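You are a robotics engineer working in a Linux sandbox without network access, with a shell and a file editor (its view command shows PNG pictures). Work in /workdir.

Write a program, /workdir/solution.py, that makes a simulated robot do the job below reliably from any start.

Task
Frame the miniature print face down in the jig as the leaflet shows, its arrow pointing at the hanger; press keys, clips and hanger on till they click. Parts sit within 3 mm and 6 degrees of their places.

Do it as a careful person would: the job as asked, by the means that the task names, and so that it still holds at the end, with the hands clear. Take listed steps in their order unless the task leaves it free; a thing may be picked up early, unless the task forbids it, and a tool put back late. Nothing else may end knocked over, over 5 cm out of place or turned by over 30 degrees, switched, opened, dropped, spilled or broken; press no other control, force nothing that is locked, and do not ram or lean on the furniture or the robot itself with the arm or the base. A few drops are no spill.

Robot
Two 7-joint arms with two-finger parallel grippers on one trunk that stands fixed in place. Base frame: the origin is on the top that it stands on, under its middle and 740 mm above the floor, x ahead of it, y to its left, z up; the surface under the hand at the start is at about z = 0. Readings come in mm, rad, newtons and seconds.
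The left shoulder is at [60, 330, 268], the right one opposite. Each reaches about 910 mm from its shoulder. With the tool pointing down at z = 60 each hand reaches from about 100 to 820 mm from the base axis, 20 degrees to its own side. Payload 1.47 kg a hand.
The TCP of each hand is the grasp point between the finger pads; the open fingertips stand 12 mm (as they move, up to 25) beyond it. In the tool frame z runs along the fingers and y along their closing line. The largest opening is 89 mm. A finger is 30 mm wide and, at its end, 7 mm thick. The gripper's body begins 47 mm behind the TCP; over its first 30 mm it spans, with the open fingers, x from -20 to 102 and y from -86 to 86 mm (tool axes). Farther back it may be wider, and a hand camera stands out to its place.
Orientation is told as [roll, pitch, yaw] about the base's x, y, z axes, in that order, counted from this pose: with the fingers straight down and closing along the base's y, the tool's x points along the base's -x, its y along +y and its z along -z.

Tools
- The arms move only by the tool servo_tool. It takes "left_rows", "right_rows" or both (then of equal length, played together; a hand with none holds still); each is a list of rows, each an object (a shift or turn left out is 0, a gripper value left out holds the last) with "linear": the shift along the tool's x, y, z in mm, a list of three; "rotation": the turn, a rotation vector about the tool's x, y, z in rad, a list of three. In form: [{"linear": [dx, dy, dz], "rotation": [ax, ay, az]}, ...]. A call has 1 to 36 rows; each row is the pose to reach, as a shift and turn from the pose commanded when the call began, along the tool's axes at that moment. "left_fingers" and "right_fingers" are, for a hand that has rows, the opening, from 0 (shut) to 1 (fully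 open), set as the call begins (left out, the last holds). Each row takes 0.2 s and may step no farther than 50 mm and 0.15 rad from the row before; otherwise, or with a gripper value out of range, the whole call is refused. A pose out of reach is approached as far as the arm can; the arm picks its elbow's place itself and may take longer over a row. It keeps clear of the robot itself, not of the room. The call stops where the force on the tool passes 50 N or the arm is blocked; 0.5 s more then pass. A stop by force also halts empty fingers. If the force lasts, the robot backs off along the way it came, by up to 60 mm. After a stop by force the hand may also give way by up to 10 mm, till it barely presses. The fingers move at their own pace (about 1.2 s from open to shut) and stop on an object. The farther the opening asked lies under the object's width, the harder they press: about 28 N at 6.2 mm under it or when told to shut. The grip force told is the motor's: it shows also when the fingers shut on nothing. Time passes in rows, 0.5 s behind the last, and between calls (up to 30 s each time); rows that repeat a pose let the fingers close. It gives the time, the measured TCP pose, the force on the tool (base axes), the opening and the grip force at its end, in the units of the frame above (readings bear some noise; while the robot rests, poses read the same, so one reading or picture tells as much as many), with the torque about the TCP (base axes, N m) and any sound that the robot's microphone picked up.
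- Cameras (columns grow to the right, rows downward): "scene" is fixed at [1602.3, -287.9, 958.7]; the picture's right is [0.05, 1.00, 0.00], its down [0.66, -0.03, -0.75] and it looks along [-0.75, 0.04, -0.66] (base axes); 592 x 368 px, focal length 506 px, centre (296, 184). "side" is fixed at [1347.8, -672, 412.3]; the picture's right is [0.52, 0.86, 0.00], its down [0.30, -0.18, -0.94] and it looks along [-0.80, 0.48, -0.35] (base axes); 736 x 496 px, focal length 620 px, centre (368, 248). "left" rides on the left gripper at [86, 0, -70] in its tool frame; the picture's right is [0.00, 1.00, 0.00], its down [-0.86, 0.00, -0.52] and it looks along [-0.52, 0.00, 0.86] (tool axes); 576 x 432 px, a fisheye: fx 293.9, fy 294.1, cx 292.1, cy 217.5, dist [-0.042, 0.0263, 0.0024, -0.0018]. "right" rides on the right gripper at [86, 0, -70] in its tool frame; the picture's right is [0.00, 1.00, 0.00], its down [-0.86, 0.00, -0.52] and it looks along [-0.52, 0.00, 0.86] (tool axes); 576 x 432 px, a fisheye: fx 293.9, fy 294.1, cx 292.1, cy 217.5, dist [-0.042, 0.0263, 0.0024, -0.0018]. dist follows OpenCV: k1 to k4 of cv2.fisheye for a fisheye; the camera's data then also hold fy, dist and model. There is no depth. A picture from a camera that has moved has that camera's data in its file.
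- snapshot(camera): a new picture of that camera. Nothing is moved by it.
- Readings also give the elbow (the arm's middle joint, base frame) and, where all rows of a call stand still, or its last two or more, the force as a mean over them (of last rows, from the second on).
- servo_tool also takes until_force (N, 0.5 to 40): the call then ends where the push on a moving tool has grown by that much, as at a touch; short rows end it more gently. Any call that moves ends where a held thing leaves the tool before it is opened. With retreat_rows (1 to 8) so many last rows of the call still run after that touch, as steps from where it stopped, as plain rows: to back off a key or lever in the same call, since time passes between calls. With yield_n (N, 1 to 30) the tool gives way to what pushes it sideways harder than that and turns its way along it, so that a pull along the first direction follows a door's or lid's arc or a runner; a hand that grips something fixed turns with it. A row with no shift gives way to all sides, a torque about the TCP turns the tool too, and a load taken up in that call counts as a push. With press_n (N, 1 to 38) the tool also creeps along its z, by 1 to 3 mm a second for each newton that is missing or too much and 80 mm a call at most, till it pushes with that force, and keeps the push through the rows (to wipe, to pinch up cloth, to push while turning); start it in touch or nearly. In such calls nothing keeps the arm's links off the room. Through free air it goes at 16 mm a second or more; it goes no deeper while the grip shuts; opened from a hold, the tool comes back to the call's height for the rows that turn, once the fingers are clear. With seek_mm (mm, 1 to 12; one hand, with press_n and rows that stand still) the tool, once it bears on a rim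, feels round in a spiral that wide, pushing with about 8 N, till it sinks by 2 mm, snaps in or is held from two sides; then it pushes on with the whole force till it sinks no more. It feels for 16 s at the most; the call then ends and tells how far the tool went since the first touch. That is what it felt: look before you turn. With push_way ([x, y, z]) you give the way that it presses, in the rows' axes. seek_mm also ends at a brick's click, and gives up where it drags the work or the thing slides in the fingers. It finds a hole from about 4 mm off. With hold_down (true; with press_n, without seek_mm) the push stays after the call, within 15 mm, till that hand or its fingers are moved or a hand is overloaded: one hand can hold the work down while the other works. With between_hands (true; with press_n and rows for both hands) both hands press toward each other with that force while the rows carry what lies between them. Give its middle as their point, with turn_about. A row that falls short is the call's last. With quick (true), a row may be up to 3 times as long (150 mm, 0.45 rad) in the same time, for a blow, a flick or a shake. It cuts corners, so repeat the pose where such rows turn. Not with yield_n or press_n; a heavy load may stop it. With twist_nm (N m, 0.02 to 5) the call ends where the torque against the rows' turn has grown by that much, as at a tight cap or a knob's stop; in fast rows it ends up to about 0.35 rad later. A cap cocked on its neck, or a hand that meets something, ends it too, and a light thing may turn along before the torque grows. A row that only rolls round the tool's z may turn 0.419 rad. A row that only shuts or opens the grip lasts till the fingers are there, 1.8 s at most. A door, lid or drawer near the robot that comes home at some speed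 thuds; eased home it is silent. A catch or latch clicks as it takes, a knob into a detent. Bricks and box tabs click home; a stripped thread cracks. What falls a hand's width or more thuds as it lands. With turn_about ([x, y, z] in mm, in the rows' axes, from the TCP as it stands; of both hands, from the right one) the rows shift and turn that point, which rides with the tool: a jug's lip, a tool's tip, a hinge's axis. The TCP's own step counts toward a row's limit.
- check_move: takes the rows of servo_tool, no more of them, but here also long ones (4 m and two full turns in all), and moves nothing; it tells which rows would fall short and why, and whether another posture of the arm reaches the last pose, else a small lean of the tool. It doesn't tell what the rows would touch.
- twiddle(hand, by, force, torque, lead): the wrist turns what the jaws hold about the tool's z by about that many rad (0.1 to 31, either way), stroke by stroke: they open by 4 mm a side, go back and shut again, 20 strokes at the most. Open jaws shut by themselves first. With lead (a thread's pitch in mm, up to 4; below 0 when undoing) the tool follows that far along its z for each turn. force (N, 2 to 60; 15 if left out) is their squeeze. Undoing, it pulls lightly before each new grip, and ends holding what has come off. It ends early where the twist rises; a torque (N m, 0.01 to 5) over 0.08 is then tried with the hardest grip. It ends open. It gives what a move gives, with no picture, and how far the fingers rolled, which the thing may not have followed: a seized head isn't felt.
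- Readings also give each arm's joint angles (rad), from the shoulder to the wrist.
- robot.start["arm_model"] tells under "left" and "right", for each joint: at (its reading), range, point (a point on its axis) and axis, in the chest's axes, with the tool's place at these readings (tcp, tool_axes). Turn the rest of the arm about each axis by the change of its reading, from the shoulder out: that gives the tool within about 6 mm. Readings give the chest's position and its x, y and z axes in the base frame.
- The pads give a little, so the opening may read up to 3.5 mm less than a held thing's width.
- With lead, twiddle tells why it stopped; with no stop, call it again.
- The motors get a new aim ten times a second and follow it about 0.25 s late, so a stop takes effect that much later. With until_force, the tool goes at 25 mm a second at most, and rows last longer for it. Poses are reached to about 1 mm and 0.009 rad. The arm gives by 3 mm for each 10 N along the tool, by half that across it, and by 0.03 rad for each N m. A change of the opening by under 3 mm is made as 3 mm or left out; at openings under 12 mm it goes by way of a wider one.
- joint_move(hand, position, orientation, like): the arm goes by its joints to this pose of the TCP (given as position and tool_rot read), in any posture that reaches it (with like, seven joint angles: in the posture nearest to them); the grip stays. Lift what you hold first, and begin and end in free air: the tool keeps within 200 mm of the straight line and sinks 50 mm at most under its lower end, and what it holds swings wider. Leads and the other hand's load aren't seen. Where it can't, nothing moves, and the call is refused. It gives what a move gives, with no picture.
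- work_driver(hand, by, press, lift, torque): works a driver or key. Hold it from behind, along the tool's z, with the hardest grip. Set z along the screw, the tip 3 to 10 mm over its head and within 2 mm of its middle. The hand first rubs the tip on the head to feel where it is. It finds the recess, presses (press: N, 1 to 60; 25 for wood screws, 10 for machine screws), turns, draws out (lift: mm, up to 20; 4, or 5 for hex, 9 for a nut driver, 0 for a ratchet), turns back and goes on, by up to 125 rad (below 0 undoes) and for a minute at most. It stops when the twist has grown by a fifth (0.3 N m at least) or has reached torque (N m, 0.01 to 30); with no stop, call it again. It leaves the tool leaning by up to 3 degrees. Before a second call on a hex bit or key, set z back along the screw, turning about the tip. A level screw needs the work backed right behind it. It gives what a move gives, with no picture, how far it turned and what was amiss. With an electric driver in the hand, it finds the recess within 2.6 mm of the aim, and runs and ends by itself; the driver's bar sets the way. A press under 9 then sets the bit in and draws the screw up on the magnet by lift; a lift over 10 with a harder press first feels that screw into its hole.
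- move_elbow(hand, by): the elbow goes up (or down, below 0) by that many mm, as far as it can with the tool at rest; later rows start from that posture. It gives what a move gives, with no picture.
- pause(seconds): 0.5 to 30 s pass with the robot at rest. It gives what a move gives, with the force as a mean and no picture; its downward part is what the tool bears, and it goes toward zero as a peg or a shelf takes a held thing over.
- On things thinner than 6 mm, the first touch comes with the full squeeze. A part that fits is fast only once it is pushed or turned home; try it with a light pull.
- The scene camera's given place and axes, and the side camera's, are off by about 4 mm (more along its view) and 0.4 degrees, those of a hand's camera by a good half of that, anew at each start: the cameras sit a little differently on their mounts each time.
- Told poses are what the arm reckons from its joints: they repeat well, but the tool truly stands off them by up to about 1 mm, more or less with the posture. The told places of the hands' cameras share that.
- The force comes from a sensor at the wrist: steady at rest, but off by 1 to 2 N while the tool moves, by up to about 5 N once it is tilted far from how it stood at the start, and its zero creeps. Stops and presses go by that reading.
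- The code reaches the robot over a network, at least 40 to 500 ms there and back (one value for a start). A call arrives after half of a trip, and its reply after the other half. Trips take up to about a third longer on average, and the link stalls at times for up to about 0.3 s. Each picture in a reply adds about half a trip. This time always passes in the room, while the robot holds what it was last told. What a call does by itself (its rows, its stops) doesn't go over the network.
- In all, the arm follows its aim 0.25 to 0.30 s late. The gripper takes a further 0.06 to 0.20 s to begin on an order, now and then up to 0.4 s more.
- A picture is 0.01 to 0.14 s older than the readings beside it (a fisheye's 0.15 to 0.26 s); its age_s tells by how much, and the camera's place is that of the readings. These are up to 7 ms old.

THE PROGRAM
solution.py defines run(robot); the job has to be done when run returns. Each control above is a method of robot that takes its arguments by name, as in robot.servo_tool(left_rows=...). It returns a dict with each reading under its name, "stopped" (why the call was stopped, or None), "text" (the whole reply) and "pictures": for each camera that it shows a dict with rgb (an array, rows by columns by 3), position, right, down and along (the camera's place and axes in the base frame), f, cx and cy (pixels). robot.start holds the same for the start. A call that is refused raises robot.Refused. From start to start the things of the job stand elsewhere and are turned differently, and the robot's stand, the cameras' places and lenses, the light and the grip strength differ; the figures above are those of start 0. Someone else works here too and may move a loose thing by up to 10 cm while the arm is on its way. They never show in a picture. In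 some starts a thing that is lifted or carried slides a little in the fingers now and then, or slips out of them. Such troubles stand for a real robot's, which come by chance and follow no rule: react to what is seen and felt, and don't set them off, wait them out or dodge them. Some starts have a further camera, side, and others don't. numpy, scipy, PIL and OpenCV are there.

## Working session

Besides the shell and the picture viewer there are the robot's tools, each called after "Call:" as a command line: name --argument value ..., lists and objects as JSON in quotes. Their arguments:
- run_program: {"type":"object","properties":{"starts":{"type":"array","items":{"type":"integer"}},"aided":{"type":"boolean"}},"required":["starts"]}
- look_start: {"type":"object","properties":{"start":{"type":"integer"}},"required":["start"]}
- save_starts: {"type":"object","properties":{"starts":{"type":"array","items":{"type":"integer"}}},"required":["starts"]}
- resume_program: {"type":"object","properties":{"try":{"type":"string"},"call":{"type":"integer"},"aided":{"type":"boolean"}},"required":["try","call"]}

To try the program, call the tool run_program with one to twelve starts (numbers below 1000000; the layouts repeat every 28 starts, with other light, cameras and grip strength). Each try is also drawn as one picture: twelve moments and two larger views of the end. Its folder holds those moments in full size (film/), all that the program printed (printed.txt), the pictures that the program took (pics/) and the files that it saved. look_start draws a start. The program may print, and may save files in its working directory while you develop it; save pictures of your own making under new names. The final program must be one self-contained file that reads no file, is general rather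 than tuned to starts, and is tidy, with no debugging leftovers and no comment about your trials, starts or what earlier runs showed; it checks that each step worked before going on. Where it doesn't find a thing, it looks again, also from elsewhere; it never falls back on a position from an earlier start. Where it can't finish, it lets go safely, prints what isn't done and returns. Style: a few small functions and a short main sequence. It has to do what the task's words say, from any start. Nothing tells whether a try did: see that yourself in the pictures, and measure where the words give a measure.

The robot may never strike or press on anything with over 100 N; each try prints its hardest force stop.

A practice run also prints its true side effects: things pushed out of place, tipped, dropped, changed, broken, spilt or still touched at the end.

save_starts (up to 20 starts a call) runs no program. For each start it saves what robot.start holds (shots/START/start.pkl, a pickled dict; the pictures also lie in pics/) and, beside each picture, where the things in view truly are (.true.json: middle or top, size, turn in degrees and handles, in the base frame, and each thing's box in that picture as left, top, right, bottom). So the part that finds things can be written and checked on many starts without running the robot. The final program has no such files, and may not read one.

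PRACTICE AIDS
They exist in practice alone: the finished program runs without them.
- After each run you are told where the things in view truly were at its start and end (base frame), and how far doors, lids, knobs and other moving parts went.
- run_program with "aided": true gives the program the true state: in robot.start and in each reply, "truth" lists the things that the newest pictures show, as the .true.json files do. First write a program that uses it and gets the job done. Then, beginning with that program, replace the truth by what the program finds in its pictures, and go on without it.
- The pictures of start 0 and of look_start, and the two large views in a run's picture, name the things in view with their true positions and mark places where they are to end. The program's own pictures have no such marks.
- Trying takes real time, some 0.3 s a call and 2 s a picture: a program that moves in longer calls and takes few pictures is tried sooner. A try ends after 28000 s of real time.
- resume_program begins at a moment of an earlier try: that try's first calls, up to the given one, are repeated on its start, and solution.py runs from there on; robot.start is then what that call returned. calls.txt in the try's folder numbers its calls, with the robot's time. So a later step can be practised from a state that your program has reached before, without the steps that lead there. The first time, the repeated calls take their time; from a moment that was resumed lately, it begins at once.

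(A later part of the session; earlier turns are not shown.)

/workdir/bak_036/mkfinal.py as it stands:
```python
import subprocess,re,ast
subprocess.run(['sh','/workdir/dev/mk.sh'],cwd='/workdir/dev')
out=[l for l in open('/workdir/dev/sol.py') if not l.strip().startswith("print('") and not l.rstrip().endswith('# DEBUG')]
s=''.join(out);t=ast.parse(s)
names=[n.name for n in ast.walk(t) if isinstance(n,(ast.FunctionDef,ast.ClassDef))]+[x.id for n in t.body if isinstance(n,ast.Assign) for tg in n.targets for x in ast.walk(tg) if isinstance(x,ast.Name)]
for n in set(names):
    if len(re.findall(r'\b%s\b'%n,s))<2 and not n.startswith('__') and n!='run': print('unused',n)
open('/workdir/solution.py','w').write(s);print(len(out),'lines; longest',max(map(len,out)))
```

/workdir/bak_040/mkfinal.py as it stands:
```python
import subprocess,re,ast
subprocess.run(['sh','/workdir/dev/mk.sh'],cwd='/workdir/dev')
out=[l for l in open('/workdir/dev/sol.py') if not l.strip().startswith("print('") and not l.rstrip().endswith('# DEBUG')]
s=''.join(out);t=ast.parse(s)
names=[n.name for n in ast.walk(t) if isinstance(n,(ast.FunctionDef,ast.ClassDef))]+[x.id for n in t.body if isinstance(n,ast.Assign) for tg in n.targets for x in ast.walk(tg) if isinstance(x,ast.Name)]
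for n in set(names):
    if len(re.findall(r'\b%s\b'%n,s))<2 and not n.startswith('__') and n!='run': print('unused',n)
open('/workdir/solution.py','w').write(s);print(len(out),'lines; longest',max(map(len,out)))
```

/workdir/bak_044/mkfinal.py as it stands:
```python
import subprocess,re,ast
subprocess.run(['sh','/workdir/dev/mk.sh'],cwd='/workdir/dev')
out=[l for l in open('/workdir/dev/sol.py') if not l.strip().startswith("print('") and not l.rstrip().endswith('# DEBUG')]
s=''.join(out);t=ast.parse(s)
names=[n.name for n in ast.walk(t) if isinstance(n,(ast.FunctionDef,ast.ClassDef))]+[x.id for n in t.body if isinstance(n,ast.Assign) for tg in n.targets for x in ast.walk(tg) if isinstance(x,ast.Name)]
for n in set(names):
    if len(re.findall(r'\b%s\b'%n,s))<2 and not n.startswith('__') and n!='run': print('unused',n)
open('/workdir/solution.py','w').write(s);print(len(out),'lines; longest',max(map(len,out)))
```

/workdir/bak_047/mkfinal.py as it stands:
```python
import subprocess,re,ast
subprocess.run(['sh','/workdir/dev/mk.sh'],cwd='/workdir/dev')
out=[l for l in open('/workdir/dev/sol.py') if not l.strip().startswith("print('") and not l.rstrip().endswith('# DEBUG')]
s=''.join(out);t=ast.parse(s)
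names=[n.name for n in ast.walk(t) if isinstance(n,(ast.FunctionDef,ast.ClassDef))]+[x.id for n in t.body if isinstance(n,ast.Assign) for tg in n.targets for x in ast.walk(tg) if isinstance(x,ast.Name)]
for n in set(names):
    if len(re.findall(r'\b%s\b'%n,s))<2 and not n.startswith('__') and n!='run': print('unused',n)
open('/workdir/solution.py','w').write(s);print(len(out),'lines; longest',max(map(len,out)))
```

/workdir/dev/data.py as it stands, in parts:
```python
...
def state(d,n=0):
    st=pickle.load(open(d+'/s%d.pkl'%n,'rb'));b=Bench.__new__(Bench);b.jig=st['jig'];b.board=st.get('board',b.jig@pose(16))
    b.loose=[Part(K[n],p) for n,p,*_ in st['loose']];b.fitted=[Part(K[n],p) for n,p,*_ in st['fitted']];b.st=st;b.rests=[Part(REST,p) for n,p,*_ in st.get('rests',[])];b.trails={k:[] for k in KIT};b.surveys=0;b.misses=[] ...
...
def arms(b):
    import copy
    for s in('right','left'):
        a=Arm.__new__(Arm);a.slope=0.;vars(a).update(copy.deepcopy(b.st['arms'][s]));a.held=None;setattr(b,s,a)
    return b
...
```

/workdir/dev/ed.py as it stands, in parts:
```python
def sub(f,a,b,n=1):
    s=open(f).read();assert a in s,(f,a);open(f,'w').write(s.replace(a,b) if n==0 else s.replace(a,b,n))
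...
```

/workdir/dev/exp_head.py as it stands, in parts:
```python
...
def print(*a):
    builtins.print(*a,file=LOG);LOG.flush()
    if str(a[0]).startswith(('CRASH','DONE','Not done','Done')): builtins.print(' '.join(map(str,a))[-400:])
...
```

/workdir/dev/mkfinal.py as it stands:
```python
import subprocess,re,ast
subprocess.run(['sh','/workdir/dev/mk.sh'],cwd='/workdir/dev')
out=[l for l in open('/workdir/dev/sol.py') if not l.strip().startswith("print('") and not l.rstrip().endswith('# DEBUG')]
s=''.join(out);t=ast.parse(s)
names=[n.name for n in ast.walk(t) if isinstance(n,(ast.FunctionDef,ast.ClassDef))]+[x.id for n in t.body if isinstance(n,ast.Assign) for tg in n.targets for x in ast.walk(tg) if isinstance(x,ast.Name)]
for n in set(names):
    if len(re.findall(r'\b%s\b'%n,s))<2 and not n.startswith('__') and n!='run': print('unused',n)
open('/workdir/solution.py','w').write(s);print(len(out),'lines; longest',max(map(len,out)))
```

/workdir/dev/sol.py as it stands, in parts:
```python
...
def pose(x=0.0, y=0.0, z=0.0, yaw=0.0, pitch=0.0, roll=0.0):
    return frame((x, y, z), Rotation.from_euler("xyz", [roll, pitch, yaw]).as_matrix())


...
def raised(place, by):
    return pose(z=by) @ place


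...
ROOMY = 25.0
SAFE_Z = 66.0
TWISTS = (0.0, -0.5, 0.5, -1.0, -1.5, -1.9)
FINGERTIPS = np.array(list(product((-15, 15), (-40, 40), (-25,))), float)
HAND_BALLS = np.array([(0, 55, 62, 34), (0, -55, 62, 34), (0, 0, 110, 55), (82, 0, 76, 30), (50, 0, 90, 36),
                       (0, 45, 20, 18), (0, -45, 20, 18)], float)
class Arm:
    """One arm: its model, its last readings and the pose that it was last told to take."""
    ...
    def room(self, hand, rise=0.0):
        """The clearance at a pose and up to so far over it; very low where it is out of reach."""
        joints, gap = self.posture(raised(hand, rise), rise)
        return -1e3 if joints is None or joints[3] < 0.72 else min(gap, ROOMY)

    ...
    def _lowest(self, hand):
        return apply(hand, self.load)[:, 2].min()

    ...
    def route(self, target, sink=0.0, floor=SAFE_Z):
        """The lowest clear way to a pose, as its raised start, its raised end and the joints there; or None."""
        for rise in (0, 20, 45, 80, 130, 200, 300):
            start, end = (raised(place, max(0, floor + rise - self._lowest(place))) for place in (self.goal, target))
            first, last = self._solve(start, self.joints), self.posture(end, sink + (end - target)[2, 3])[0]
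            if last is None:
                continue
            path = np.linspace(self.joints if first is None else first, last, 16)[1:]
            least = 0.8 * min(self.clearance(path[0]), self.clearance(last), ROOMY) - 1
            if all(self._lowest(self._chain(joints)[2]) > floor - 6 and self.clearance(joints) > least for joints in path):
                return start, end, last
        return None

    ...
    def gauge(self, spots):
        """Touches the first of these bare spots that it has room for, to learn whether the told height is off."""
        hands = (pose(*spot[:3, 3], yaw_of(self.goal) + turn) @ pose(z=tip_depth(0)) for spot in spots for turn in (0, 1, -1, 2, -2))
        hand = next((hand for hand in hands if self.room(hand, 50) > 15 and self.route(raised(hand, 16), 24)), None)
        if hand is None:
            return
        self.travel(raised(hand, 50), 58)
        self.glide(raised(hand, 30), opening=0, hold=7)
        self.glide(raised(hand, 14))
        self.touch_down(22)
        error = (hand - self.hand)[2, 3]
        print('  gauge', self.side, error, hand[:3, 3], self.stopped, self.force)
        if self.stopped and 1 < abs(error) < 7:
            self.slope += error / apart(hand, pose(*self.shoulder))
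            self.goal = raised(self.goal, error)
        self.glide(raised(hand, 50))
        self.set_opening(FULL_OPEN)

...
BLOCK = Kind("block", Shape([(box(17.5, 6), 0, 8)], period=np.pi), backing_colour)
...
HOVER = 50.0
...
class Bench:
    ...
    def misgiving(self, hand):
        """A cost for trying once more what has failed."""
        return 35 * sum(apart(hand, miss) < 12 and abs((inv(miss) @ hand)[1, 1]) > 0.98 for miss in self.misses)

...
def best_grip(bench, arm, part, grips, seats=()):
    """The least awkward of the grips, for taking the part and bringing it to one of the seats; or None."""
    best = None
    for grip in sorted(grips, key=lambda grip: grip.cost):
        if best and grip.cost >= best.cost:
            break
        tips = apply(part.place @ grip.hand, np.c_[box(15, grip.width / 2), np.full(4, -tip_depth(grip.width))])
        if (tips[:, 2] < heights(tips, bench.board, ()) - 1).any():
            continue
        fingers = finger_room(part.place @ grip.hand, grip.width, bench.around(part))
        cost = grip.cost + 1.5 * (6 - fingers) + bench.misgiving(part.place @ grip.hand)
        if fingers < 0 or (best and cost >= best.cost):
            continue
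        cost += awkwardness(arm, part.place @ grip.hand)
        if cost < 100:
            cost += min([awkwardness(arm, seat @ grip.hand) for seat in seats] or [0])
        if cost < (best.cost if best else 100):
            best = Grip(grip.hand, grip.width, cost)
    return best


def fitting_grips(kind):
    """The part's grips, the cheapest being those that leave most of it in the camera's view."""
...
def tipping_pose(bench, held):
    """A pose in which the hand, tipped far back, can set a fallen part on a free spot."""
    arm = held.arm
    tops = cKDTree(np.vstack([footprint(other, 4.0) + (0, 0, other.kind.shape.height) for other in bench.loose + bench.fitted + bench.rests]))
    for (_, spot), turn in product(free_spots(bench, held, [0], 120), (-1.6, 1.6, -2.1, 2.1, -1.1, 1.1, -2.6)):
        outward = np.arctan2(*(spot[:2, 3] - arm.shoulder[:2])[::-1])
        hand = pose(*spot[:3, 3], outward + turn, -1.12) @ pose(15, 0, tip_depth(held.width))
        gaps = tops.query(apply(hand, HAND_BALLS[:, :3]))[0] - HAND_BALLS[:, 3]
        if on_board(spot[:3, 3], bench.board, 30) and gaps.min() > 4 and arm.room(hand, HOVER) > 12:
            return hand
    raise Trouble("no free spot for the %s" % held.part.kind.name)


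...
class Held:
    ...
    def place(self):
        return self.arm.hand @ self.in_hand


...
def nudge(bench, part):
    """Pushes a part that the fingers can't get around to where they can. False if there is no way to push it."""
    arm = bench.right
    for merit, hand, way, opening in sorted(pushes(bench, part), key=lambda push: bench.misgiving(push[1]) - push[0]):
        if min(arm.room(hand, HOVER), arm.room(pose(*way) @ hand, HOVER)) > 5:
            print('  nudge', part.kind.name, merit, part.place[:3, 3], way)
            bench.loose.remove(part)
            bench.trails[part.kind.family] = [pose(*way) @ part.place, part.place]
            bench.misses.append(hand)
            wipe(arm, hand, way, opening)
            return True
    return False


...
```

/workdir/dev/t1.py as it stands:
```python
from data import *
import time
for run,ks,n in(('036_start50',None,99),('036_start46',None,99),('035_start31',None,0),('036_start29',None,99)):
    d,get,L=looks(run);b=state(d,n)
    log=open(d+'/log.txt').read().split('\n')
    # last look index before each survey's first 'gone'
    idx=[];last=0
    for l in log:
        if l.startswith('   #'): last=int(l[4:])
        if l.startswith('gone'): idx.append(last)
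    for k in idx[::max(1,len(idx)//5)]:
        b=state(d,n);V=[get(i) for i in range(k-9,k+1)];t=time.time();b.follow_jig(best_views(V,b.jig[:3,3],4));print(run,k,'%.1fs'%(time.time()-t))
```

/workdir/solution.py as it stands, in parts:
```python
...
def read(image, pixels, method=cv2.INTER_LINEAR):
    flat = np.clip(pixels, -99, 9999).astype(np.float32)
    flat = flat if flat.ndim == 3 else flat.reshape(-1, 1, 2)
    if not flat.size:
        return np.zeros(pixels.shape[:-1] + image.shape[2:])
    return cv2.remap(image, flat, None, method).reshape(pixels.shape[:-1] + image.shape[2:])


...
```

```bash
cd /workdir/dev; grep -v '^   #' /workdir/runs/048_start1019/log.txt | sed -n '/FAULT/,$p' | cut -c1-190 | head -150; sed -n '/^FALLEN/,/^KIT/p;/fallen clip/p' p6_parts.py | head -30; grep -n "fallen" p*.py | head
```

```text
FAULT topple key [148.  21.  36.]
TROUBLE dropped 276
  lost at [ 619.12 -142.09   45.11]
  jig 0.7281947 [ 0.17  0.43 -0.04]
gone []
  examine 3 [ 613.19 -127.78    9.  ] [9.] fallen key 0.78/0.78 [ 615.4  -131.08   10.17] tilt 0.00
survey backing:0.62 mat:0.73 pane:0.59 hanger:0.75 clip:0.63 clip:0.61 clip:0.59 clip:0.57 fallen k:0.78 missing ['print']
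  pick fallen key support 0.72 [-0.15 -0.04 -0.01  0.02] cost 0.8 tilt 0.0 width 11 twist 0.045
  grip 11.6 27.7 [ 0.02  0.16 -0.09] twist 0.051
  held  0.66 [-0.68 -0.14 -0.22 -0.    0.05 -0.01] 0.64 [-0.43 -0.15 -0.47 -0.   -1.67 -0.03]
  refused 2 [ 0.33  0.45  0.04  1.6  -0.02  1.09 -1.53] [ 0.85  0.69  0.    1.51 -0.96  1.63  2.31]
  tipped [554.9  -78.    34.45] [ 0.86  0.95 -0.04  1.46 -0.94  1.48  2.47] 17.269822569470932
  jig 0.7751493 [ 0.19  0.07 -0.06]
gone []
  examine 3 [557.14 -82.5    9.  ] [9.] key 0.91/0.91 [556.93 -82.9    9.89] tilt 0.00
survey backing:0.62 mat:0.73 pane:0.59 hanger:0.75 clip:0.63 clip:0.61 clip:0.59 clip:0.57 key:0.91 missing ['print']
  pick key support 0.85 [ 0.36  0.17 -0.07 -0.  ] cost 0.0 tilt 0.0 width 11 twist 0.017
  grip 12.0 27.8 [0.06 0.34 0.03] twist 0.023
  held SLID 0.71 [-0.01  0.04 -0.18  0.    0.18 -0.01] 0.89 [-0.48  0.05 -0.63  0.    0.31 -0.01]
  held  0.63 [-0.2   0.03 -0.14 -0.   -0.24 -0.17] 0.64 [-0.3   0.02 -0.39 -0.   -1.44 -0.21]
  line 0.81/822 base [-0.33 -0.06 -0.03  0.01] miss [-0.18 -0.44  3.73  0.17 -0.39 -0.37]
  held  0.63 [-0.08  0.02 -0.11 -0.   -0.19 -0.14] 0.63 [-0.19  0.02 -0.33 -0.   -1.02 -0.14]
  line 0.84/742 base [-0.01  0.14 -0.1   0.  ] miss [-0.25  0.44 -0.36  0.25 -0.08 -0.19]
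  held  0.64 [-0.04 -0.   -0.06 -0.   -0.22 -0.14] 0.67 [-0.15 -0.01 -0.23 -0.   -0.61 -0.1 ]
  line 0.83/748 base [-0.06  0.08 -0.13  0.03] miss [ 0.26 -0.29 -0.5   0.22 -0.32 -0.1 ]
  down 6.536268003306503 [ 0.27 -0.36]
  press 6 [ 444.8  -284.1    66.32] [-0.5 -0.7  2.1]
STEP 8 pane call 409
  top [0.09 0.31 0.62]
   !! ['heard: snap']
  press 14 [ 447.1  -284.6    65.53] [-1.  -1.2 14.1]
STEP 108 pane call 418
  top [0.51 0.24 1.02]
   !! ['heard: snap']
  press 14 [ 553.8  -177.3    65.83] [-1.5 -0.7 13.4]
STEP 208 pane call 427
  top [0.57 0.21 0.91]
   !! ['heard: snap']
  press 14 [ 508.2  -345.3    65.81] [-1.5  0.1 14.4]
STEP 308 pane call 436
  top [0.39 0.54 0.97]
   !! ['heard: snap']
  press 14 [ 614.7  -238.1    65.97] [-1.6 -1.1 13.6]
STEP 901 clip call 445
  pick clip support 0.92 [ 0.06  0.17  0.07 -0.  ] cost 0.0 tilt 0.0 width 12 twist 0.031
  grip 12.4 28.2 [-0.38 -0.03  0.02] twist 0.035
  held  0.81 [-0.89  0.04 -0.2   0.   -0.14 -0.56] 0.82 [-0.49  0.03 -0.24 -0.   -1.89 -0.52]
FAULT edge clip [100. -61.  60.]
TROUBLE dropped 459
  lost at [ 643.41 -234.02   68.84]
  jig 0.7068602 [0.58 0.06 0.02]
gone []
  examine 3 [ 644.65 -238.66   30.94] [23. 31.] clip 0.80/0.80 [ 645.36 -229.98   31.88] tilt 0.00
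survey backing:0.62 mat:0.73 pane:0.59 hanger:0.75 clip:0.61 clip:0.59 clip:0.57 clip:0.80 missing ['print']
  pick clip support 0.84 [-0.39  0.01  0.01 -0.01] cost 1.0 tilt 0.3 width 12 twist 0.005
  grip 12.4 27.7 [0.44 0.14 0.28] twist 0.016
  held  0.72 [-0.13 -0.11  0.06 -1.04 -0.5   2.44] 0.70 [ 0.21 -0.98 -2.   -0.88 -0.09  2.  ]
  spot 1.2740501955739014
  put down [163.  54.] 0.9375184212242509
  jig 0.78993404 [ 0.23 -0.17 -0.06]
gone []
survey backing:0.62 mat:0.73 pane:0.59 hanger:0.75 clip:0.61 clip:0.59 clip:0.57 clip:0.80 missing ['print']
  pick clip support 0.94 [-0.07  0.03  0.15 -0.  ] cost 0.0 tilt 0.0 width 12 twist 0.005
  grip 12.4 17.7 [-0.11  0.33 -0.39] twist 0.0
  held  0.82 [-0.65 -0.02 -0.23  0.   -0.19  0.33] 0.83 [-0.44 -0.   -0.49  0.   -2.02  0.24]
RECOVERED clip 1 558
  spot 0.5053754031152716
  put down [163. 105.] -0.23539034115087354
STEP 902 hanger call 564
  pick hanger support 0.90 [-0.87 -0.5   0.16 -0.01] cost 0.0 tilt 0.0 width 12 twist 0.01
  grip 12.0 17.6 [-0.14 -0.13  0.3 ] twist 0.014
  held  0.82 [-0.64  0.39  0.06 -0.   -0.25  0.01] 0.88 [-0.02 -0.48  0.62  0.   -0.65  0.32]
FAULT edge hanger [107. -21.  53.]
TROUBLE dropped 579
  lost at [ 619.76 -200.92   62.97]
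  jig 0.7424192 [ 0.11  0.03 -0.02]
gone []
  examine 3 [ 633.6  -168.41    9.  ] [9.] fallen hanger 0.71/0.77 [ 634.29 -168.83    9.99] tilt 0.03
survey backing:0.62 mat:0.73 pane:0.59 clip:0.61 clip:0.59 clip:0.57 clip:0.80 fallen h:0.71 missing ['print']
  pick fallen hanger support 0.80 [ 0.08 -0.29  0.04 -0.  ] cost 6.9 tilt 0.0 width 35 twist -0.454
  grip 36.0 27.7 [-0.17  0.51  0.37] twist -0.414
  held  0.80 [-2.18  0.06  0.13  0.    0.51  0.12] 0.54 [-0.2   0.01  0.13 -0.   -4.24 -0.2 ]
  tipped [513.1  -87.7   34.22] [ 0.9   0.84 -0.02  1.65 -0.94  1.45  2.56] 16.589799028987365
  jig 0.73741084 [ 0.2   0.48 -0.05]
gone []
  examine 3 [516.99 -95.73   9.  ] [9.] fallen hanger 0.71/0.71 [517.54 -97.44   9.2 ] tilt 0.00
survey backing:0.62 mat:0.73 pane:0.59 clip:0.61 clip:0.59 clip:0.57 clip:0.80 fallen h:0.71 missing ['print']
  pick fallen hanger support 0.96 [-0.74  0.04  0.22 -0.02] cost 1.1 tilt 0.0 width 35 twist 0.003
  grip 36.0 27.0 [-0.35 -0.   -0.02] twist 0.0
  held  0.89 [-0.18  0.01  0.02  0.   -0.35  0.15] 0.89 [-0.1   0.02  0.04  0.   -0.68  0.17]
  tipped [453.6 -61.1  34.2] [ 1.02  0.76 -0.02  1.8  -0.94  1.42  2.62] 15.9185785986772
  jig 0.748464 [ 0.21 -0.05 -0.05]
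gone []
  examine 3 [459.15 -70.49   9.  ] [9.] hanger 0.78/0.84 [459.18 -70.33   9.74] tilt 0.07
survey backing:0.62 mat:0.73 pane:0.59 clip:0.61 clip:0.59 clip:0.57 clip:0.80 hanger:0.78 missing ['print']
  pick hanger support 0.96 [-0.49  0.43  0.12  0.  ] cost 0.0 tilt 0.0 width 12 twist 0.04
  grip 12.4 27.4 [0.21 0.07 0.08] twist 0.047
  held  0.77 [-0.02 -0.05 -0.06 -0.   -1.65 -0.2 ] 0.74 [ 0.15 -0.14 -0.   -0.   -2.06 -0.2 ]
RECOVERED hanger 1 753
  spot 0.4598940454426547
  put down [ 73. 141.] 0.9716444344389572
STEP 903 clip call 759
  pick clip support 0.93 [-0.55  0.33  0.08 -0.  ] cost 0.0 tilt 0.0 width 12 twist -0.49
  grip 12.4 19.0 [ 0.2   0.17 -0.1 ] twist -0.452
  held  0.79 [-0.15  0.09 -0.17  0.    0.04  0.01] 0.80 [-0.33  0.09 -0.71 -0.   -1.15  0.06]
FAULT edge clip [ 10. -71.  60.]
TROUBLE dropped 774
  lost at [ 586.98 -305.28   68.69]
  jig 0.7242518 [ 0.22  0.19 -0.03]
gone []
  examine 0 [ 861.21 -332.16    9.  ] [0. 9.] clip 0.00/0.00 [ 854.8  -325.91    9.  ] tilt 0.00
  examine 0 [ 876.4 -423.2    9. ] [9.] clip 0.00/0.00 [ 883.22 -429.01    9.  ] tilt 0.00
  examine 0 [ 906.47 -394.81    9.  ] [9.] clip 0.00/0.00 [ 913.98 -399.69    9.  ] tilt 0.00
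  examine 3 [ 398.93 -164.08    9.  ] [9.] clip 0.07/0.38 [ 386.44 -155.57   17.99] tilt 0.24
  examine 0 [ 903.71 -368.93    9.  ] [0. 9.] clip 0.00/0.00 [ 897.64 -362.34    9.  ] tilt 0.00
  examine 0 [ 911.3  -398.53    9.  ] [9.] clip 0.00/0.00 [ 904.81 -392.36    9.  ] tilt 0.00
  examine 0 [ 905.08 -370.12    9.  ] [0. 9.] clip 0.00/0.00 [ 912.27 -375.46    9.  ] tilt 0.00
  examine 0 [ 858.78 -324.76    9.  ] [0. 9.] clip 0.00/0.00 [ 861.43 -333.32    9.  ] tilt 0.00
  examine 3 [ 396.67 -162.84    9.  ] [9.] clip 0.01/0.24 [ 389.09 -157.98    9.69] tilt 0.00
  examine 3 [ 586.43 -315.57    9.  ] [ 9. 23.] fallen clip 0.69/0.69 [ 588.87 -318.67    9.97] tilt 0.00
survey backing:0.62 mat:0.73 pane:0.59 clip:0.59 clip:0.57 clip:0.80 hanger:0.78 fallen c:0.69 missing ['print']
  pick fallen clip support 0.79 [-0.43  0.08 -0.1  -0.  ] cost 6.8 tilt 0.0 width 30 twist 0.009
  grip 23.6 0.1 [ 0.34 -0.14  0.31] twist 0.005
TROUBLE the fallen clip is not in the fingers 852
  lost at [ 588.64 -318.29    9.86]
  jig 0.789682 [ 0.27  0.1  -0.01]
gone []
  examine 3 [ 584.05 -319.11    9.  ] [ 9. 23.] fallen clip 0.60/0.62 [ 584.95 -321.71    9.96] tilt 0.00
survey backing:0.62 mat:0.73 pane:0.59 clip:0.59 clip:0.57 clip:0.80 hanger:0.78 fallen c:0.60 missing ['print']
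  pick fallen clip support 0.82 [-0.18  0.16 -0.12 -0.01] cost 41.8 tilt 0.0 width 30 twist 0.005
  grip 24.0 0.2 [-0.26  0.23 -0.28] twist 0.0
TROUBLE the fallen clip is not in the fingers 906
  lost at [ 584.8  -321.61    9.84]
  jig 0.71549517 [ 0.14  0.1  -0.07]
gone []
  examine 3 [ 411.53 -175.05    9.  ] [9.] clip 0.00/0.00 [ 418.33 -180.89    9.  ] tilt 0.00
  examine 3 [ 400.65 -164.41    9.  ] [9.] fallen clip 0.05/0.37 [ 396.81 -164.33    8.51] tilt 0.00
  examine 3 [ 579.73 -320.88    9.  ] [ 9. 23.] fallen clip 0.62/0.63 [ 581.78 -324.9     9.91] tilt 0.00
survey backing:0.62 mat:0.73 pane:0.59 clip:0.59 clip:0.57 clip:0.80 hanger:0.78 fallen c:0.62 missing ['print']
  pick fallen clip support 0.77 [ 0.3   0.34 -0.08  0.08] cost 76.8 tilt 0.0 width 30 twist 0.005
  grip 24.0 0.0 [-0.27 -0.1   0.42] twist 0.016
TROUBLE the fallen clip is not in the fingers 984
  lost at [ 582.12 -325.01    9.83]
  jig 0.7183301 [ 0.23  0.43 -0.08]
gone []
  examine 3 [ 396.12 -163.59    9.  ] [9.] fallen clip 0.03/0.45 [ 395.03 -165.55   10.86] tilt 0.37
  examine 3 [ 397.11 -164.6     9.  ] [9.] clip 0.00/0.00 [ 402.93 -171.41    9.  ] tilt 0.00
  examine 3 [ 410.48 -177.96    9.  ] [9.] clip 0.05/0.37 [ 404.14 -169.59   17.1 ] tilt 0.38
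  examine 3 [ 415.38 -182.79    9.  ] [9.] fallen clip 0.13/0.37 [ 414.41 -181.73   10.19] tilt 0.00
  examine 3 [ 381.78 -164.53    9.  ] [9.] clip 0.08/0.29 [ 393.86 -160.91    7.86] tilt 0.00
FALLEN = {kind: [toppled_kind(kind, *np.radians(turn)) for turn in turns] for kind, turns in (
    (KEY, [(90, 90), (90, 0)]), (CLIP, [(90, 84.5), (90, -84.5), (180, 90)]), (HANGER, [(90, 90), (180, 90)]))}
KEY_ON_ITS_HEAD = toppled_kind(KEY, np.pi, np.pi / 2)
KIT = {LONG_RAIL: 2, SHORT_RAIL: 2, BACKING: 1, MAT: 1, PRINT: 1, PANE: 1, HANGER: 1, CLIP: 4, KEY: 4, BLOCK: 8}
p6_parts.py:82:    """A small part that has fallen over. Its x points to where its top is, and so does the hand that rights it."""
p6_parts.py:86:    return Kind("fallen " + kind.name, shape, kind.colour, [(side * (13.5 - length / 2), np.pi * (side < 0), 1.0, width) for side in sides],
p6_parts.py:132:    """found counts the surveys before the one that found it: a part that was found late has been moved or has fallen."""
p7_bench.py:73:        """A key that is nowhere else may have fallen into a pocket."""
p7_bench.py:107:        """The part that a find turns out to be, in a list; else an empty one. A small part may have fallen, and gets a closer look."""
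p7_bench.py:271:    """A pose in which the hand, tipped far back, can set a fallen part on a free spot."""
p7_bench.py:517:    """Gives a fallen part a quarter turn toward its base."""
p7_bench.py:533:    """Surveys the board, rights what leans or has fallen over, and takes what is loose out of the rails and off the jig."""
p8_steps.py:208:    """A key that has fallen may be on its head, which doesn't show. It then doesn't click, and has to come out again."""
p9_main.py:19:    """Whether the hand has just lost its part right over the seat, so that it may have fallen into place."""
```

```bash
cd /workdir/dev; sed -n 1,140p p6_parts.py; grep -v '^   #' /workdir/runs/048_start1019/log.txt | sed -n '/TROUBLE the fallen clip is not in the fingers 984/,$p' | grep -v examine | cut -c1-190 | head -40
```

```text
# ---------------------------------------------------------------- the parts

def near(value, middle, width):
    return ramp(abs(value - middle), 1.6 * width, 0.6 * width)


def rail_colour(bright, red, yellow, glare):
    return ramp(yellow, 0.22, 0.32) * ramp(yellow - 1.5 * red, 0.32, 0.22)


def key_colour(bright, red, yellow, glare):
    return ramp(bright, -0.3, -0.6) * ramp(red, -0.02, 0.06) * near(yellow, 0.0, 0.14)


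def brass_colour(bright, red, yellow, glare):
    return np.maximum(ramp(yellow - 1.5 * red, 0.17, 0.36) * ramp(yellow, 0.05, 0.2), glare)


def pane_colour(bright, red, yellow, glare):
    return near(red, -0.135, 0.06) * near(yellow, -0.07, 0.06) * near(bright, -0.1, 0.3)


def teal_colour(bright, red, yellow, glare):
    return ramp(red, -0.25, -0.4)


def print_colour(bright, red, yellow, glare):
    white = ramp(bright, 0.0, 0.15) * ramp(red + yellow, -0.15, -0.3)
    return np.max([teal_colour(bright, red, yellow, glare), white, ramp(red, 0.2, 0.35)], 0)


def backing_colour(bright, red, yellow, glare):
    return near(red, 0.14, 0.07) * near(yellow, 0.2, 0.08)


@dataclass(eq=False)
class Kind:
    """What a part looks like and how it may be held: by a grip to fit it, by a tow to draw it nearer.
    Each is a place along the part, the hand's yaw, the fingertips' height, the width between them and any tilt.
    side tells which hand takes it by a grip. A part that lies the wrong way up is a kind of its own in the same family."""
    name: str
    shape: Shape
    colour: object
    grips: list = ()
    tows: list = ()
    side: str = "right"
    family: object = None

    def __post_init__(self):
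        self.family = self.family or self


def both_ways(grips):
    return [(x, yaw + turn, *rest) for x, yaw, *rest in grips for turn in (0, np.pi)]


def all_round(tip, width):
    return [(0, yaw, tip, width) for yaw in np.arange(-8, 8) * np.pi / 8]


def rail_kind(name, half, shifts):
    return Kind(name, rail_shape(half), rail_colour, both_ways((x, 0, 9.5, 30) for x in shifts),
                both_ways((x, 0, 5, 30) for x in shifts + (half - 36, 36 - half)) + all_round(RAIL_H - 0.3, 4.4))


def sheet_kind(name, shape, colour, tip, tows=()):
    """Where a sheet lies flat on something, only the corners of tilted fingers get a hold on it."""
    grips = [(x * side, np.pi * (side < 0), tip, 55) for x in (-20, 0, -38, 20, 38) for side in (1, -1)]
    return Kind(name, shape, colour, grips + both_ways((x, 0, 0.7, 55, 0.25) for x in (0, -25, 25)), both_ways([(0, 0, tip, 55)]) + list(tows))


def overturned_kind(kind, name):
    """A sheet that lies wrong side up. The left hand takes it off its middle, which leaves room for the right hand."""
    tip = kind.grips[0][2] - 0.5
    grips = [(20, 0, tip, 55), (-20, np.pi, tip, 55), (14, 0, 0.7, 55, 0.25), (-14, np.pi, 0.7, 55, 0.25)]
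    return Kind(name, kind.shape, kind.colour, grips, kind.tows[:2], "left", kind)


def toppled_kind(kind, pitch, yaw):
    """A small part that has fallen over. Its x points to where its top is, and so does the hand that rights it."""
    shape = kind.shape.toppled(pose(pitch=pitch) @ pose(yaw=yaw))
    length, width = shape.high - shape.low - 2
    sides = (1, -1) if pitch > 2 else (1,)
    return Kind("fallen " + kind.name, shape, kind.colour, [(side * (13.5 - length / 2), np.pi * (side < 0), 1.0, width) for side in sides],
                both_ways([(0, 0, 1.0, width), (0, np.pi / 2, 1.0, length)]), family=kind)


SHEET = box(60, 27.5)
BACKING_H = 7.2
HANGER_PINS = [(34.0, 12.0), (34.0, -12.0)]
LONG_RAIL = rail_kind("long rail", 90.4, (0, 15, -15, 30, -30))
SHORT_RAIL = rail_kind("short rail", 57.8, (0, 9, -9))
KEY_OUTLINE = [(9.25, 5.75), (0, 2.9), (-9.25, 5.75), (-9.25, -5.75), (0, -2.9), (9.25, -5.75)]
KEY = Kind("key", Shape([(KEY_OUTLINE, 0, 14)], period=np.pi, spacing=1.2), key_colour,
           *(both_ways([(0, 0, tip, 11.5), (0, np.pi / 2, tip, 18.5)]) for tip in (7.5, 3)))
PANE = sheet_kind("pane", Shape([(SHEET, 0, 2)], period=np.pi), pane_colour, -3.0)
MAT = sheet_kind("mat", Shape([(SHEET, 0, 2)], [(box(47.2, 17.2), 0, 2)], np.pi), teal_colour, -3.0)
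PRINT = sheet_kind("print", PANE.shape, print_colour, -3.0)
BACKING = sheet_kind("backing", Shape([(SHEET, 0, BACKING_H)] + [(disc(2.2, *pin), BACKING_H, 12) for pin in HANGER_PINS], period=np.pi,
                                      skip=lambda points: (abs(points[:, 0]) < 50) & (abs(points[:, 1]) < 20)),
                     backing_colour, 1.0, both_ways((x, 0, BACKING_H + 0.3, 28.4) for x in (34, -34)))
CLIP = Kind("clip", Shape([(np.vstack([disc(6)[5:16], disc(4, 21)[15:], disc(4, 21)[:6]]), 0, 2), (disc(6), 0, 10.3),
                           (disc(5), 10.3, 12)], spacing=1.2),
            brass_colour, all_round(4.5, 12), all_round(3, 12))
HANGER = Kind("hanger", Shape([(box(17.5, 5.7), 8, 9.4), (disc(5.8, 12), 0, 8), (disc(5.8, -12), 0, 8)], period=np.pi, spacing=1.2),
              brass_colour, both_ways([(0, 0, 3, 12)]), both_ways([(0, 0, 3, 12), (0, np.pi / 2, 3, 35.5)]))
BLOCK = Kind("block", Shape([(box(17.5, 6), 0, 8)], period=np.pi), backing_colour)
PLATE = Kind("jig", JIG, None)
REST = Kind("rest", Shape([(box(72, 42), 0, 8)], spacing=100), None)
OVERTURNED = {PRINT: overturned_kind(PRINT, "face-up print"), BACKING: overturned_kind(BACKING, "upside-down backing")}
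RAILS, SHEETS = (LONG_RAIL, SHORT_RAIL), (PANE, MAT, PRINT, BACKING, *OVERTURNED.values())
FALLEN = {kind: [toppled_kind(kind, *np.radians(turn)) for turn in turns] for kind, turns in (
    (KEY, [(90, 90), (90, 0)]), (CLIP, [(90, 84.5), (90, -84.5), (180, 90)]), (HANGER, [(90, 90), (180, 90)]))}
KEY_ON_ITS_HEAD = toppled_kind(KEY, np.pi, np.pi / 2)
KIT = {LONG_RAIL: 2, SHORT_RAIL: 2, BACKING: 1, MAT: 1, PRINT: 1, PANE: 1, HANGER: 1, CLIP: 4, KEY: 4, BLOCK: 8}

RAIL_SEATS = [(LONG_RAIL, pose(0, -43, PLATE_H)), (LONG_RAIL, pose(0, 43, PLATE_H, np.pi)),
              (SHORT_RAIL, pose(75.5, 0, PLATE_H, np.pi / 2)), (SHORT_RAIL, pose(-75.5, 0, PLATE_H, -np.pi / 2))]
KEY_SEATS = [pose(75.5 * x, 43 * y, PLATE_H + RAIL_H - 14, -x * y * np.pi / 4) for x, y in ((1, 1), (-1, -1), (1, -1), (-1, 1))]
SHEET_SEATS = {kind: pose(z=PLATE_H + LIP_H + 2 * layer, yaw=np.pi) for layer, kind in enumerate(SHEETS[:4])}
CLIP_SEATS = [seat @ pose(z=RAIL_H, yaw=np.pi / 2) for _, seat in RAIL_SEATS]
HANGER_SEAT = SHEET_SEATS[BACKING] @ pose(HANGER_PINS[0][0], 0, BACKING_H, np.pi / 2)
FRAME = Shape([(box(90.5, 58), 0, RAIL_H)],
              [(outline, 0, RAIL_H) for outline in [box(60.5, 28)] + [apply(seat, np.c_[KEY_OUTLINE, np.zeros(6)])[:, :2] for seat in KEY_SEATS]],
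              skip=lambda points: points[:, 2] < RAIL_H)


@dataclass(eq=False)
class Part:
    """found counts the surveys before the one that found it: a part that was found late has been moved or has fallen."""
    kind: Kind
    place: np.ndarray
    score: float = 0.0
    support: float = 0.0
    found: int = 0
    pressed: bool = False
    clicked: bool = False

TROUBLE the fallen clip is not in the fingers 984
  lost at [ 582.12 -325.01    9.83]
  jig 0.7183301 [ 0.23  0.43 -0.08]
gone []
survey backing:0.62 mat:0.73 pane:0.59 clip:0.59 clip:0.57 clip:0.80 hanger:0.78 missing ['print', 'clip']
  pick backing support 0.87 [-0.74  0.18 -0.72 -0.01] cost 0.0 tilt 0.0 width 55 twist -0.019
  grip 54.8 27.3 [ 0.03 -0.4   0.28] twist -0.012
  held  0.94 [-0.11  0.07 -0.16  0.   -0.45  0.01] 0.94 [-0.1   0.07 -0.21  0.   -0.49  0.  ]
  spot 1.4344525320055022
  put down [ 49. 252.] 0.041274355399536944
  jig 0.76434934 [ 0.03  0.12 -0.06]
gone []
survey mat:0.73 pane:0.59 clip:0.59 clip:0.57 clip:0.80 hanger:0.78 backing:0.62 face-up :0.49 fallen c:0.69 missing []
TROUBLE no clip is in sight and free 1185
  jig 0.7276368 [ 0.43  0.32 -0.03]
gone []
survey mat:0.73 pane:0.59 clip:0.59 clip:0.57 clip:0.80 hanger:0.78 backing:0.62 face-up :0.49 fallen c:0.69 missing []
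  pick fallen clip support 0.82 [-0.69 -0.06 -0.05 -0.  ] cost 76.8 tilt 0.0 width 30 twist -0.007
  grip 23.6 0.1 [-0.31 -0.53 -0.01] twist -0.007
TROUBLE the fallen clip is not in the fingers 1227
  lost at [ 577.59 -327.35    8.95]
  jig 0.8188961 [ 0.21 -0.1  -0.07]
gone []
survey mat:0.73 pane:0.59 clip:0.59 clip:0.57 clip:0.80 hanger:0.78 backing:0.62 face-up :0.49 fallen c:0.63 missing []
  pick fallen clip support 0.77 [-0.48  0.25 -0.14 -0.01] cost 48.0 tilt 0.0 width 30 twist 0.007
  grip 30.8 27.5 [-0.15 -0.18  0.06] twist 0.003
  held  0.77 [-0.05 -0.44 -0.08  0.   -0.21  0.46] 0.72 [-0.26 -0.1  -0.28  0.   -1.13  0.34]
  spot 1.5409322845152194
  put down [  31. -123.] 0.6767309774515855
  jig 0.6948802 [ 0.12  0.2  -0.03]
gone []
survey mat:0.73 pane:0.59 clip:0.59 clip:0.57 clip:0.80 hanger:0.78 backing:0.62 face-up :0.49 fallen c:0.63 missing []
  pick fallen clip support 0.88 [-0.52  0.05 -0.07  0.02] cost 0.9 tilt 0.0 width 30 twist -0.487
  grip 30.8 26.6 [ 0.54 -0.04  0.38] twist -0.44
  held  0.82 [-0.46 -0.32 -0.07  0.   -0.36  0.  ] 0.81 [-0.25 -0.33  0.06  0.   -1.15 -0.11]
  tipped [ 691.4  -369.6    34.59] [ 0.69  1.44 -0.92  0.98 -0.1   1.37  1.96] 16.013538622227003
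  jig 0.7309579 [ 0.27  0.35 -0.03]
gone []
survey mat:0.73 pane:0.59 clip:0.59 clip:0.57 clip:0.80 hanger:0.78 backing:0.62 face-up :0.49 clip:0.84 missing []
  pick clip support 0.88 [-0.01  0.32  0.09  0.  ] cost 1.5 tilt 0.0 width 12 twist -1.421
```

```bash
cd /workdir/dev; mkdir -p bak_048; cp p[0-9]_*.py bak_048/; cat > /tmp/e1.py <<'E'
from ed import *
sub('p4_arm.py','''        error = (hand - self.hand)[2, 3]
''','''        error = (hand - self.hand)[2, 3] - TOUCH_GIVE
''')
sub('p4_arm.py','if self.stopped and 1 < abs(error) < 7:','if self.stopped and 0.8 < abs(error) < 7:')
sub('p4_arm.py','''SAFE_Z = 66.0
''','''SAFE_Z = 66.0
TOUCH_GIVE = 0.9
RISES = (0, 20, 45, 80, 130, 200, 300)
''')
sub('p4_arm.py','''        for rise in (0, 20, 45, 80, 130, 200, 300):
            start, end = (raised(place, max(0, floor + rise - self._lowest(place))) for place in (self.goal, target))
''','''        for rises in [*zip(RISES, RISES), *product(RISES[3:], [0]), *product([0], RISES[3:])]:
            start, end = (raised(place, max(0, floor + rise - self._lowest(place))) for place, rise in zip((self.goal, target), rises))
''')
sub('p7_bench.py','''        if cost < (best.cost if best else 100):
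''','''        if cost < (best.cost if best else 100) and arm.route(raised(part.place @ grip.hand, HOVER), HOVER):
''')
sub('p7_bench.py','''    """Gives a fallen part a quarter turn toward its base."""
    arm = bench.right
    grip = best_grip(bench, arm, part, fitting_grips(part.kind))
    if grip is None:
''','''    """Gives a fallen part a quarter turn toward its base. Where that has failed or finds no room, the part is moved first."""
    arm = bench.right
    grip = best_grip(bench, arm, part, fitting_grips(part.kind))
    if grip is None or bench.misgiving(part.place @ grip.hand):
''')
sub('p7_bench.py','''        if min(arm.room(hand, HOVER), arm.room(pose(*way) @ hand, HOVER)) > 5:''','''        if min(arm.room(hand, HOVER), arm.room(pose(*way) @ hand, HOVER)) > 5 and arm.route(raised(hand, 20), 20):''')
sub('p7_bench.py','''gaps.min() > 4 and arm.room(hand, HOVER) > 12:''','''gaps.min() > 4 and arm.room(hand, HOVER) > 12 and arm.route(raised(hand, 25), 25):''')
E
PYTHONPATH=.:$PYTHONPATH python3 /tmp/e1.py && sh mk.sh && PYTHONPATH=.:$PYTHONPATH python3 /tmp/t1.py | grep -E '^(fit|tow|pluck)'
cat > /tmp/t2.py <<'E'
from data import *
import sol
# how often does the route check change the choice, in ordinary states
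tot=ch=0
for run in sorted(glob.glob('/workdir/runs/048_start*')):
    for n in (0,1,4,8):
        try: b=arms(state(run,n))
        except Exception as e: continue
        b.right.load=FINGERTIPS
        for p in b.loose:
            if p.kind is BLOCK: continue
            arm=getattr(b,p.kind.side)
            t=time.time();g=best_grip(b,arm,p,fitting_grips(p.kind));t=time.time()-t
            r=Arm.route;Arm.route=lambda *a,**k:True
            g0=best_grip(b,arm,p,fitting_grips(p.kind));Arm.route=r
            tot+=1
            if (g is None)!=(g0 is None) or (g and abs(g.cost-g0.cost)>1e-6):
                ch+=1;print(run[-4:],n,p.kind.name,p.place[:2,3],g0 and g0.cost,g and g.cost,'%.1fs'%t)
print(tot,ch)
E
time PYTHONPATH=.:$PYTHONPATH timeout 200 python3 /tmp/t2.py
```

```text
fit None
tow 4.0 0.0 0.16017528251389362 25.0 25.0 True True
pluck 36.99999999689411 0.0 0.160175282513894 25.0 25.0 True True
636 0
real	1m55.375s
user	1m54.917s
sys	0m0.137s
```

```bash
cd /workdir/dev; python3 mkfinal.py; cd ..; python3 -c "import ast;ast.parse(open('solution.py').read())"; python3 -m pyflakes solution.py 2>&1 | head; wc -l solution.py; grep -n "print(" solution.py; grep -n "DEBUG\|pickle\|open(" solution.py; mkdir -p dev/bak_049; cp dev/p[0-9]_*.py dev/bak_049/; cp solution.py dev/bak_049/clean_049.py
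```

```text
2022 lines; longest 156
python3.13: No module named pyflakes
2022 solution.py
953:    points = footprint(Part(kind, pose()), 3.0)
982:    points = footprint(Part(kind, pose()), 1.5)
1003:    middle = footprint(part).mean(0)
1015:def footprint(part, cell=2.0):
1023:    return np.isfinite(second.kind.shape.span(apply(inv(second.place), footprint(first)))[1]).mean()
1027:    points = footprint(upper)
1063:    top = footprint(Part(KEY, raised(seat, KEY.shape.height)), 1.0)
1157:        taken = cKDTree(np.vstack([footprint(part, 4.0)[:, :2] for part in self.loose + self.fitted + self.rests]))
1345:    tops = cKDTree(np.vstack([footprint(other, 4.0) + (0, 0, other.kind.shape.height) for other in bench.loose + bench.fitted + bench.rests]))
1484:        level[2, 3] = heights(footprint(part), bench.board, bench.around(part)).min()
1505:    others, points, grips = bench.around(part, 130), footprint(part, 3.0), plucking_grips(bench, part)[1]
1506:    taken = cKDTree(np.vstack([footprint(other, 4.0)[:, :2] for other in others]))
1547:    if grip is None and part.kind in SHEETS and footprint(part)[:, 2].min() > BOARD_Z + 4:
1633:        outline = cKDTree(footprint(parts[0])[:, :2])
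1634:        gaps = {other: outline.query(footprint(other)[:, :2])[0].min() + 12 * (other is parts[0]) for other in movable}
2022:        print("Not done: " + flaw)
```

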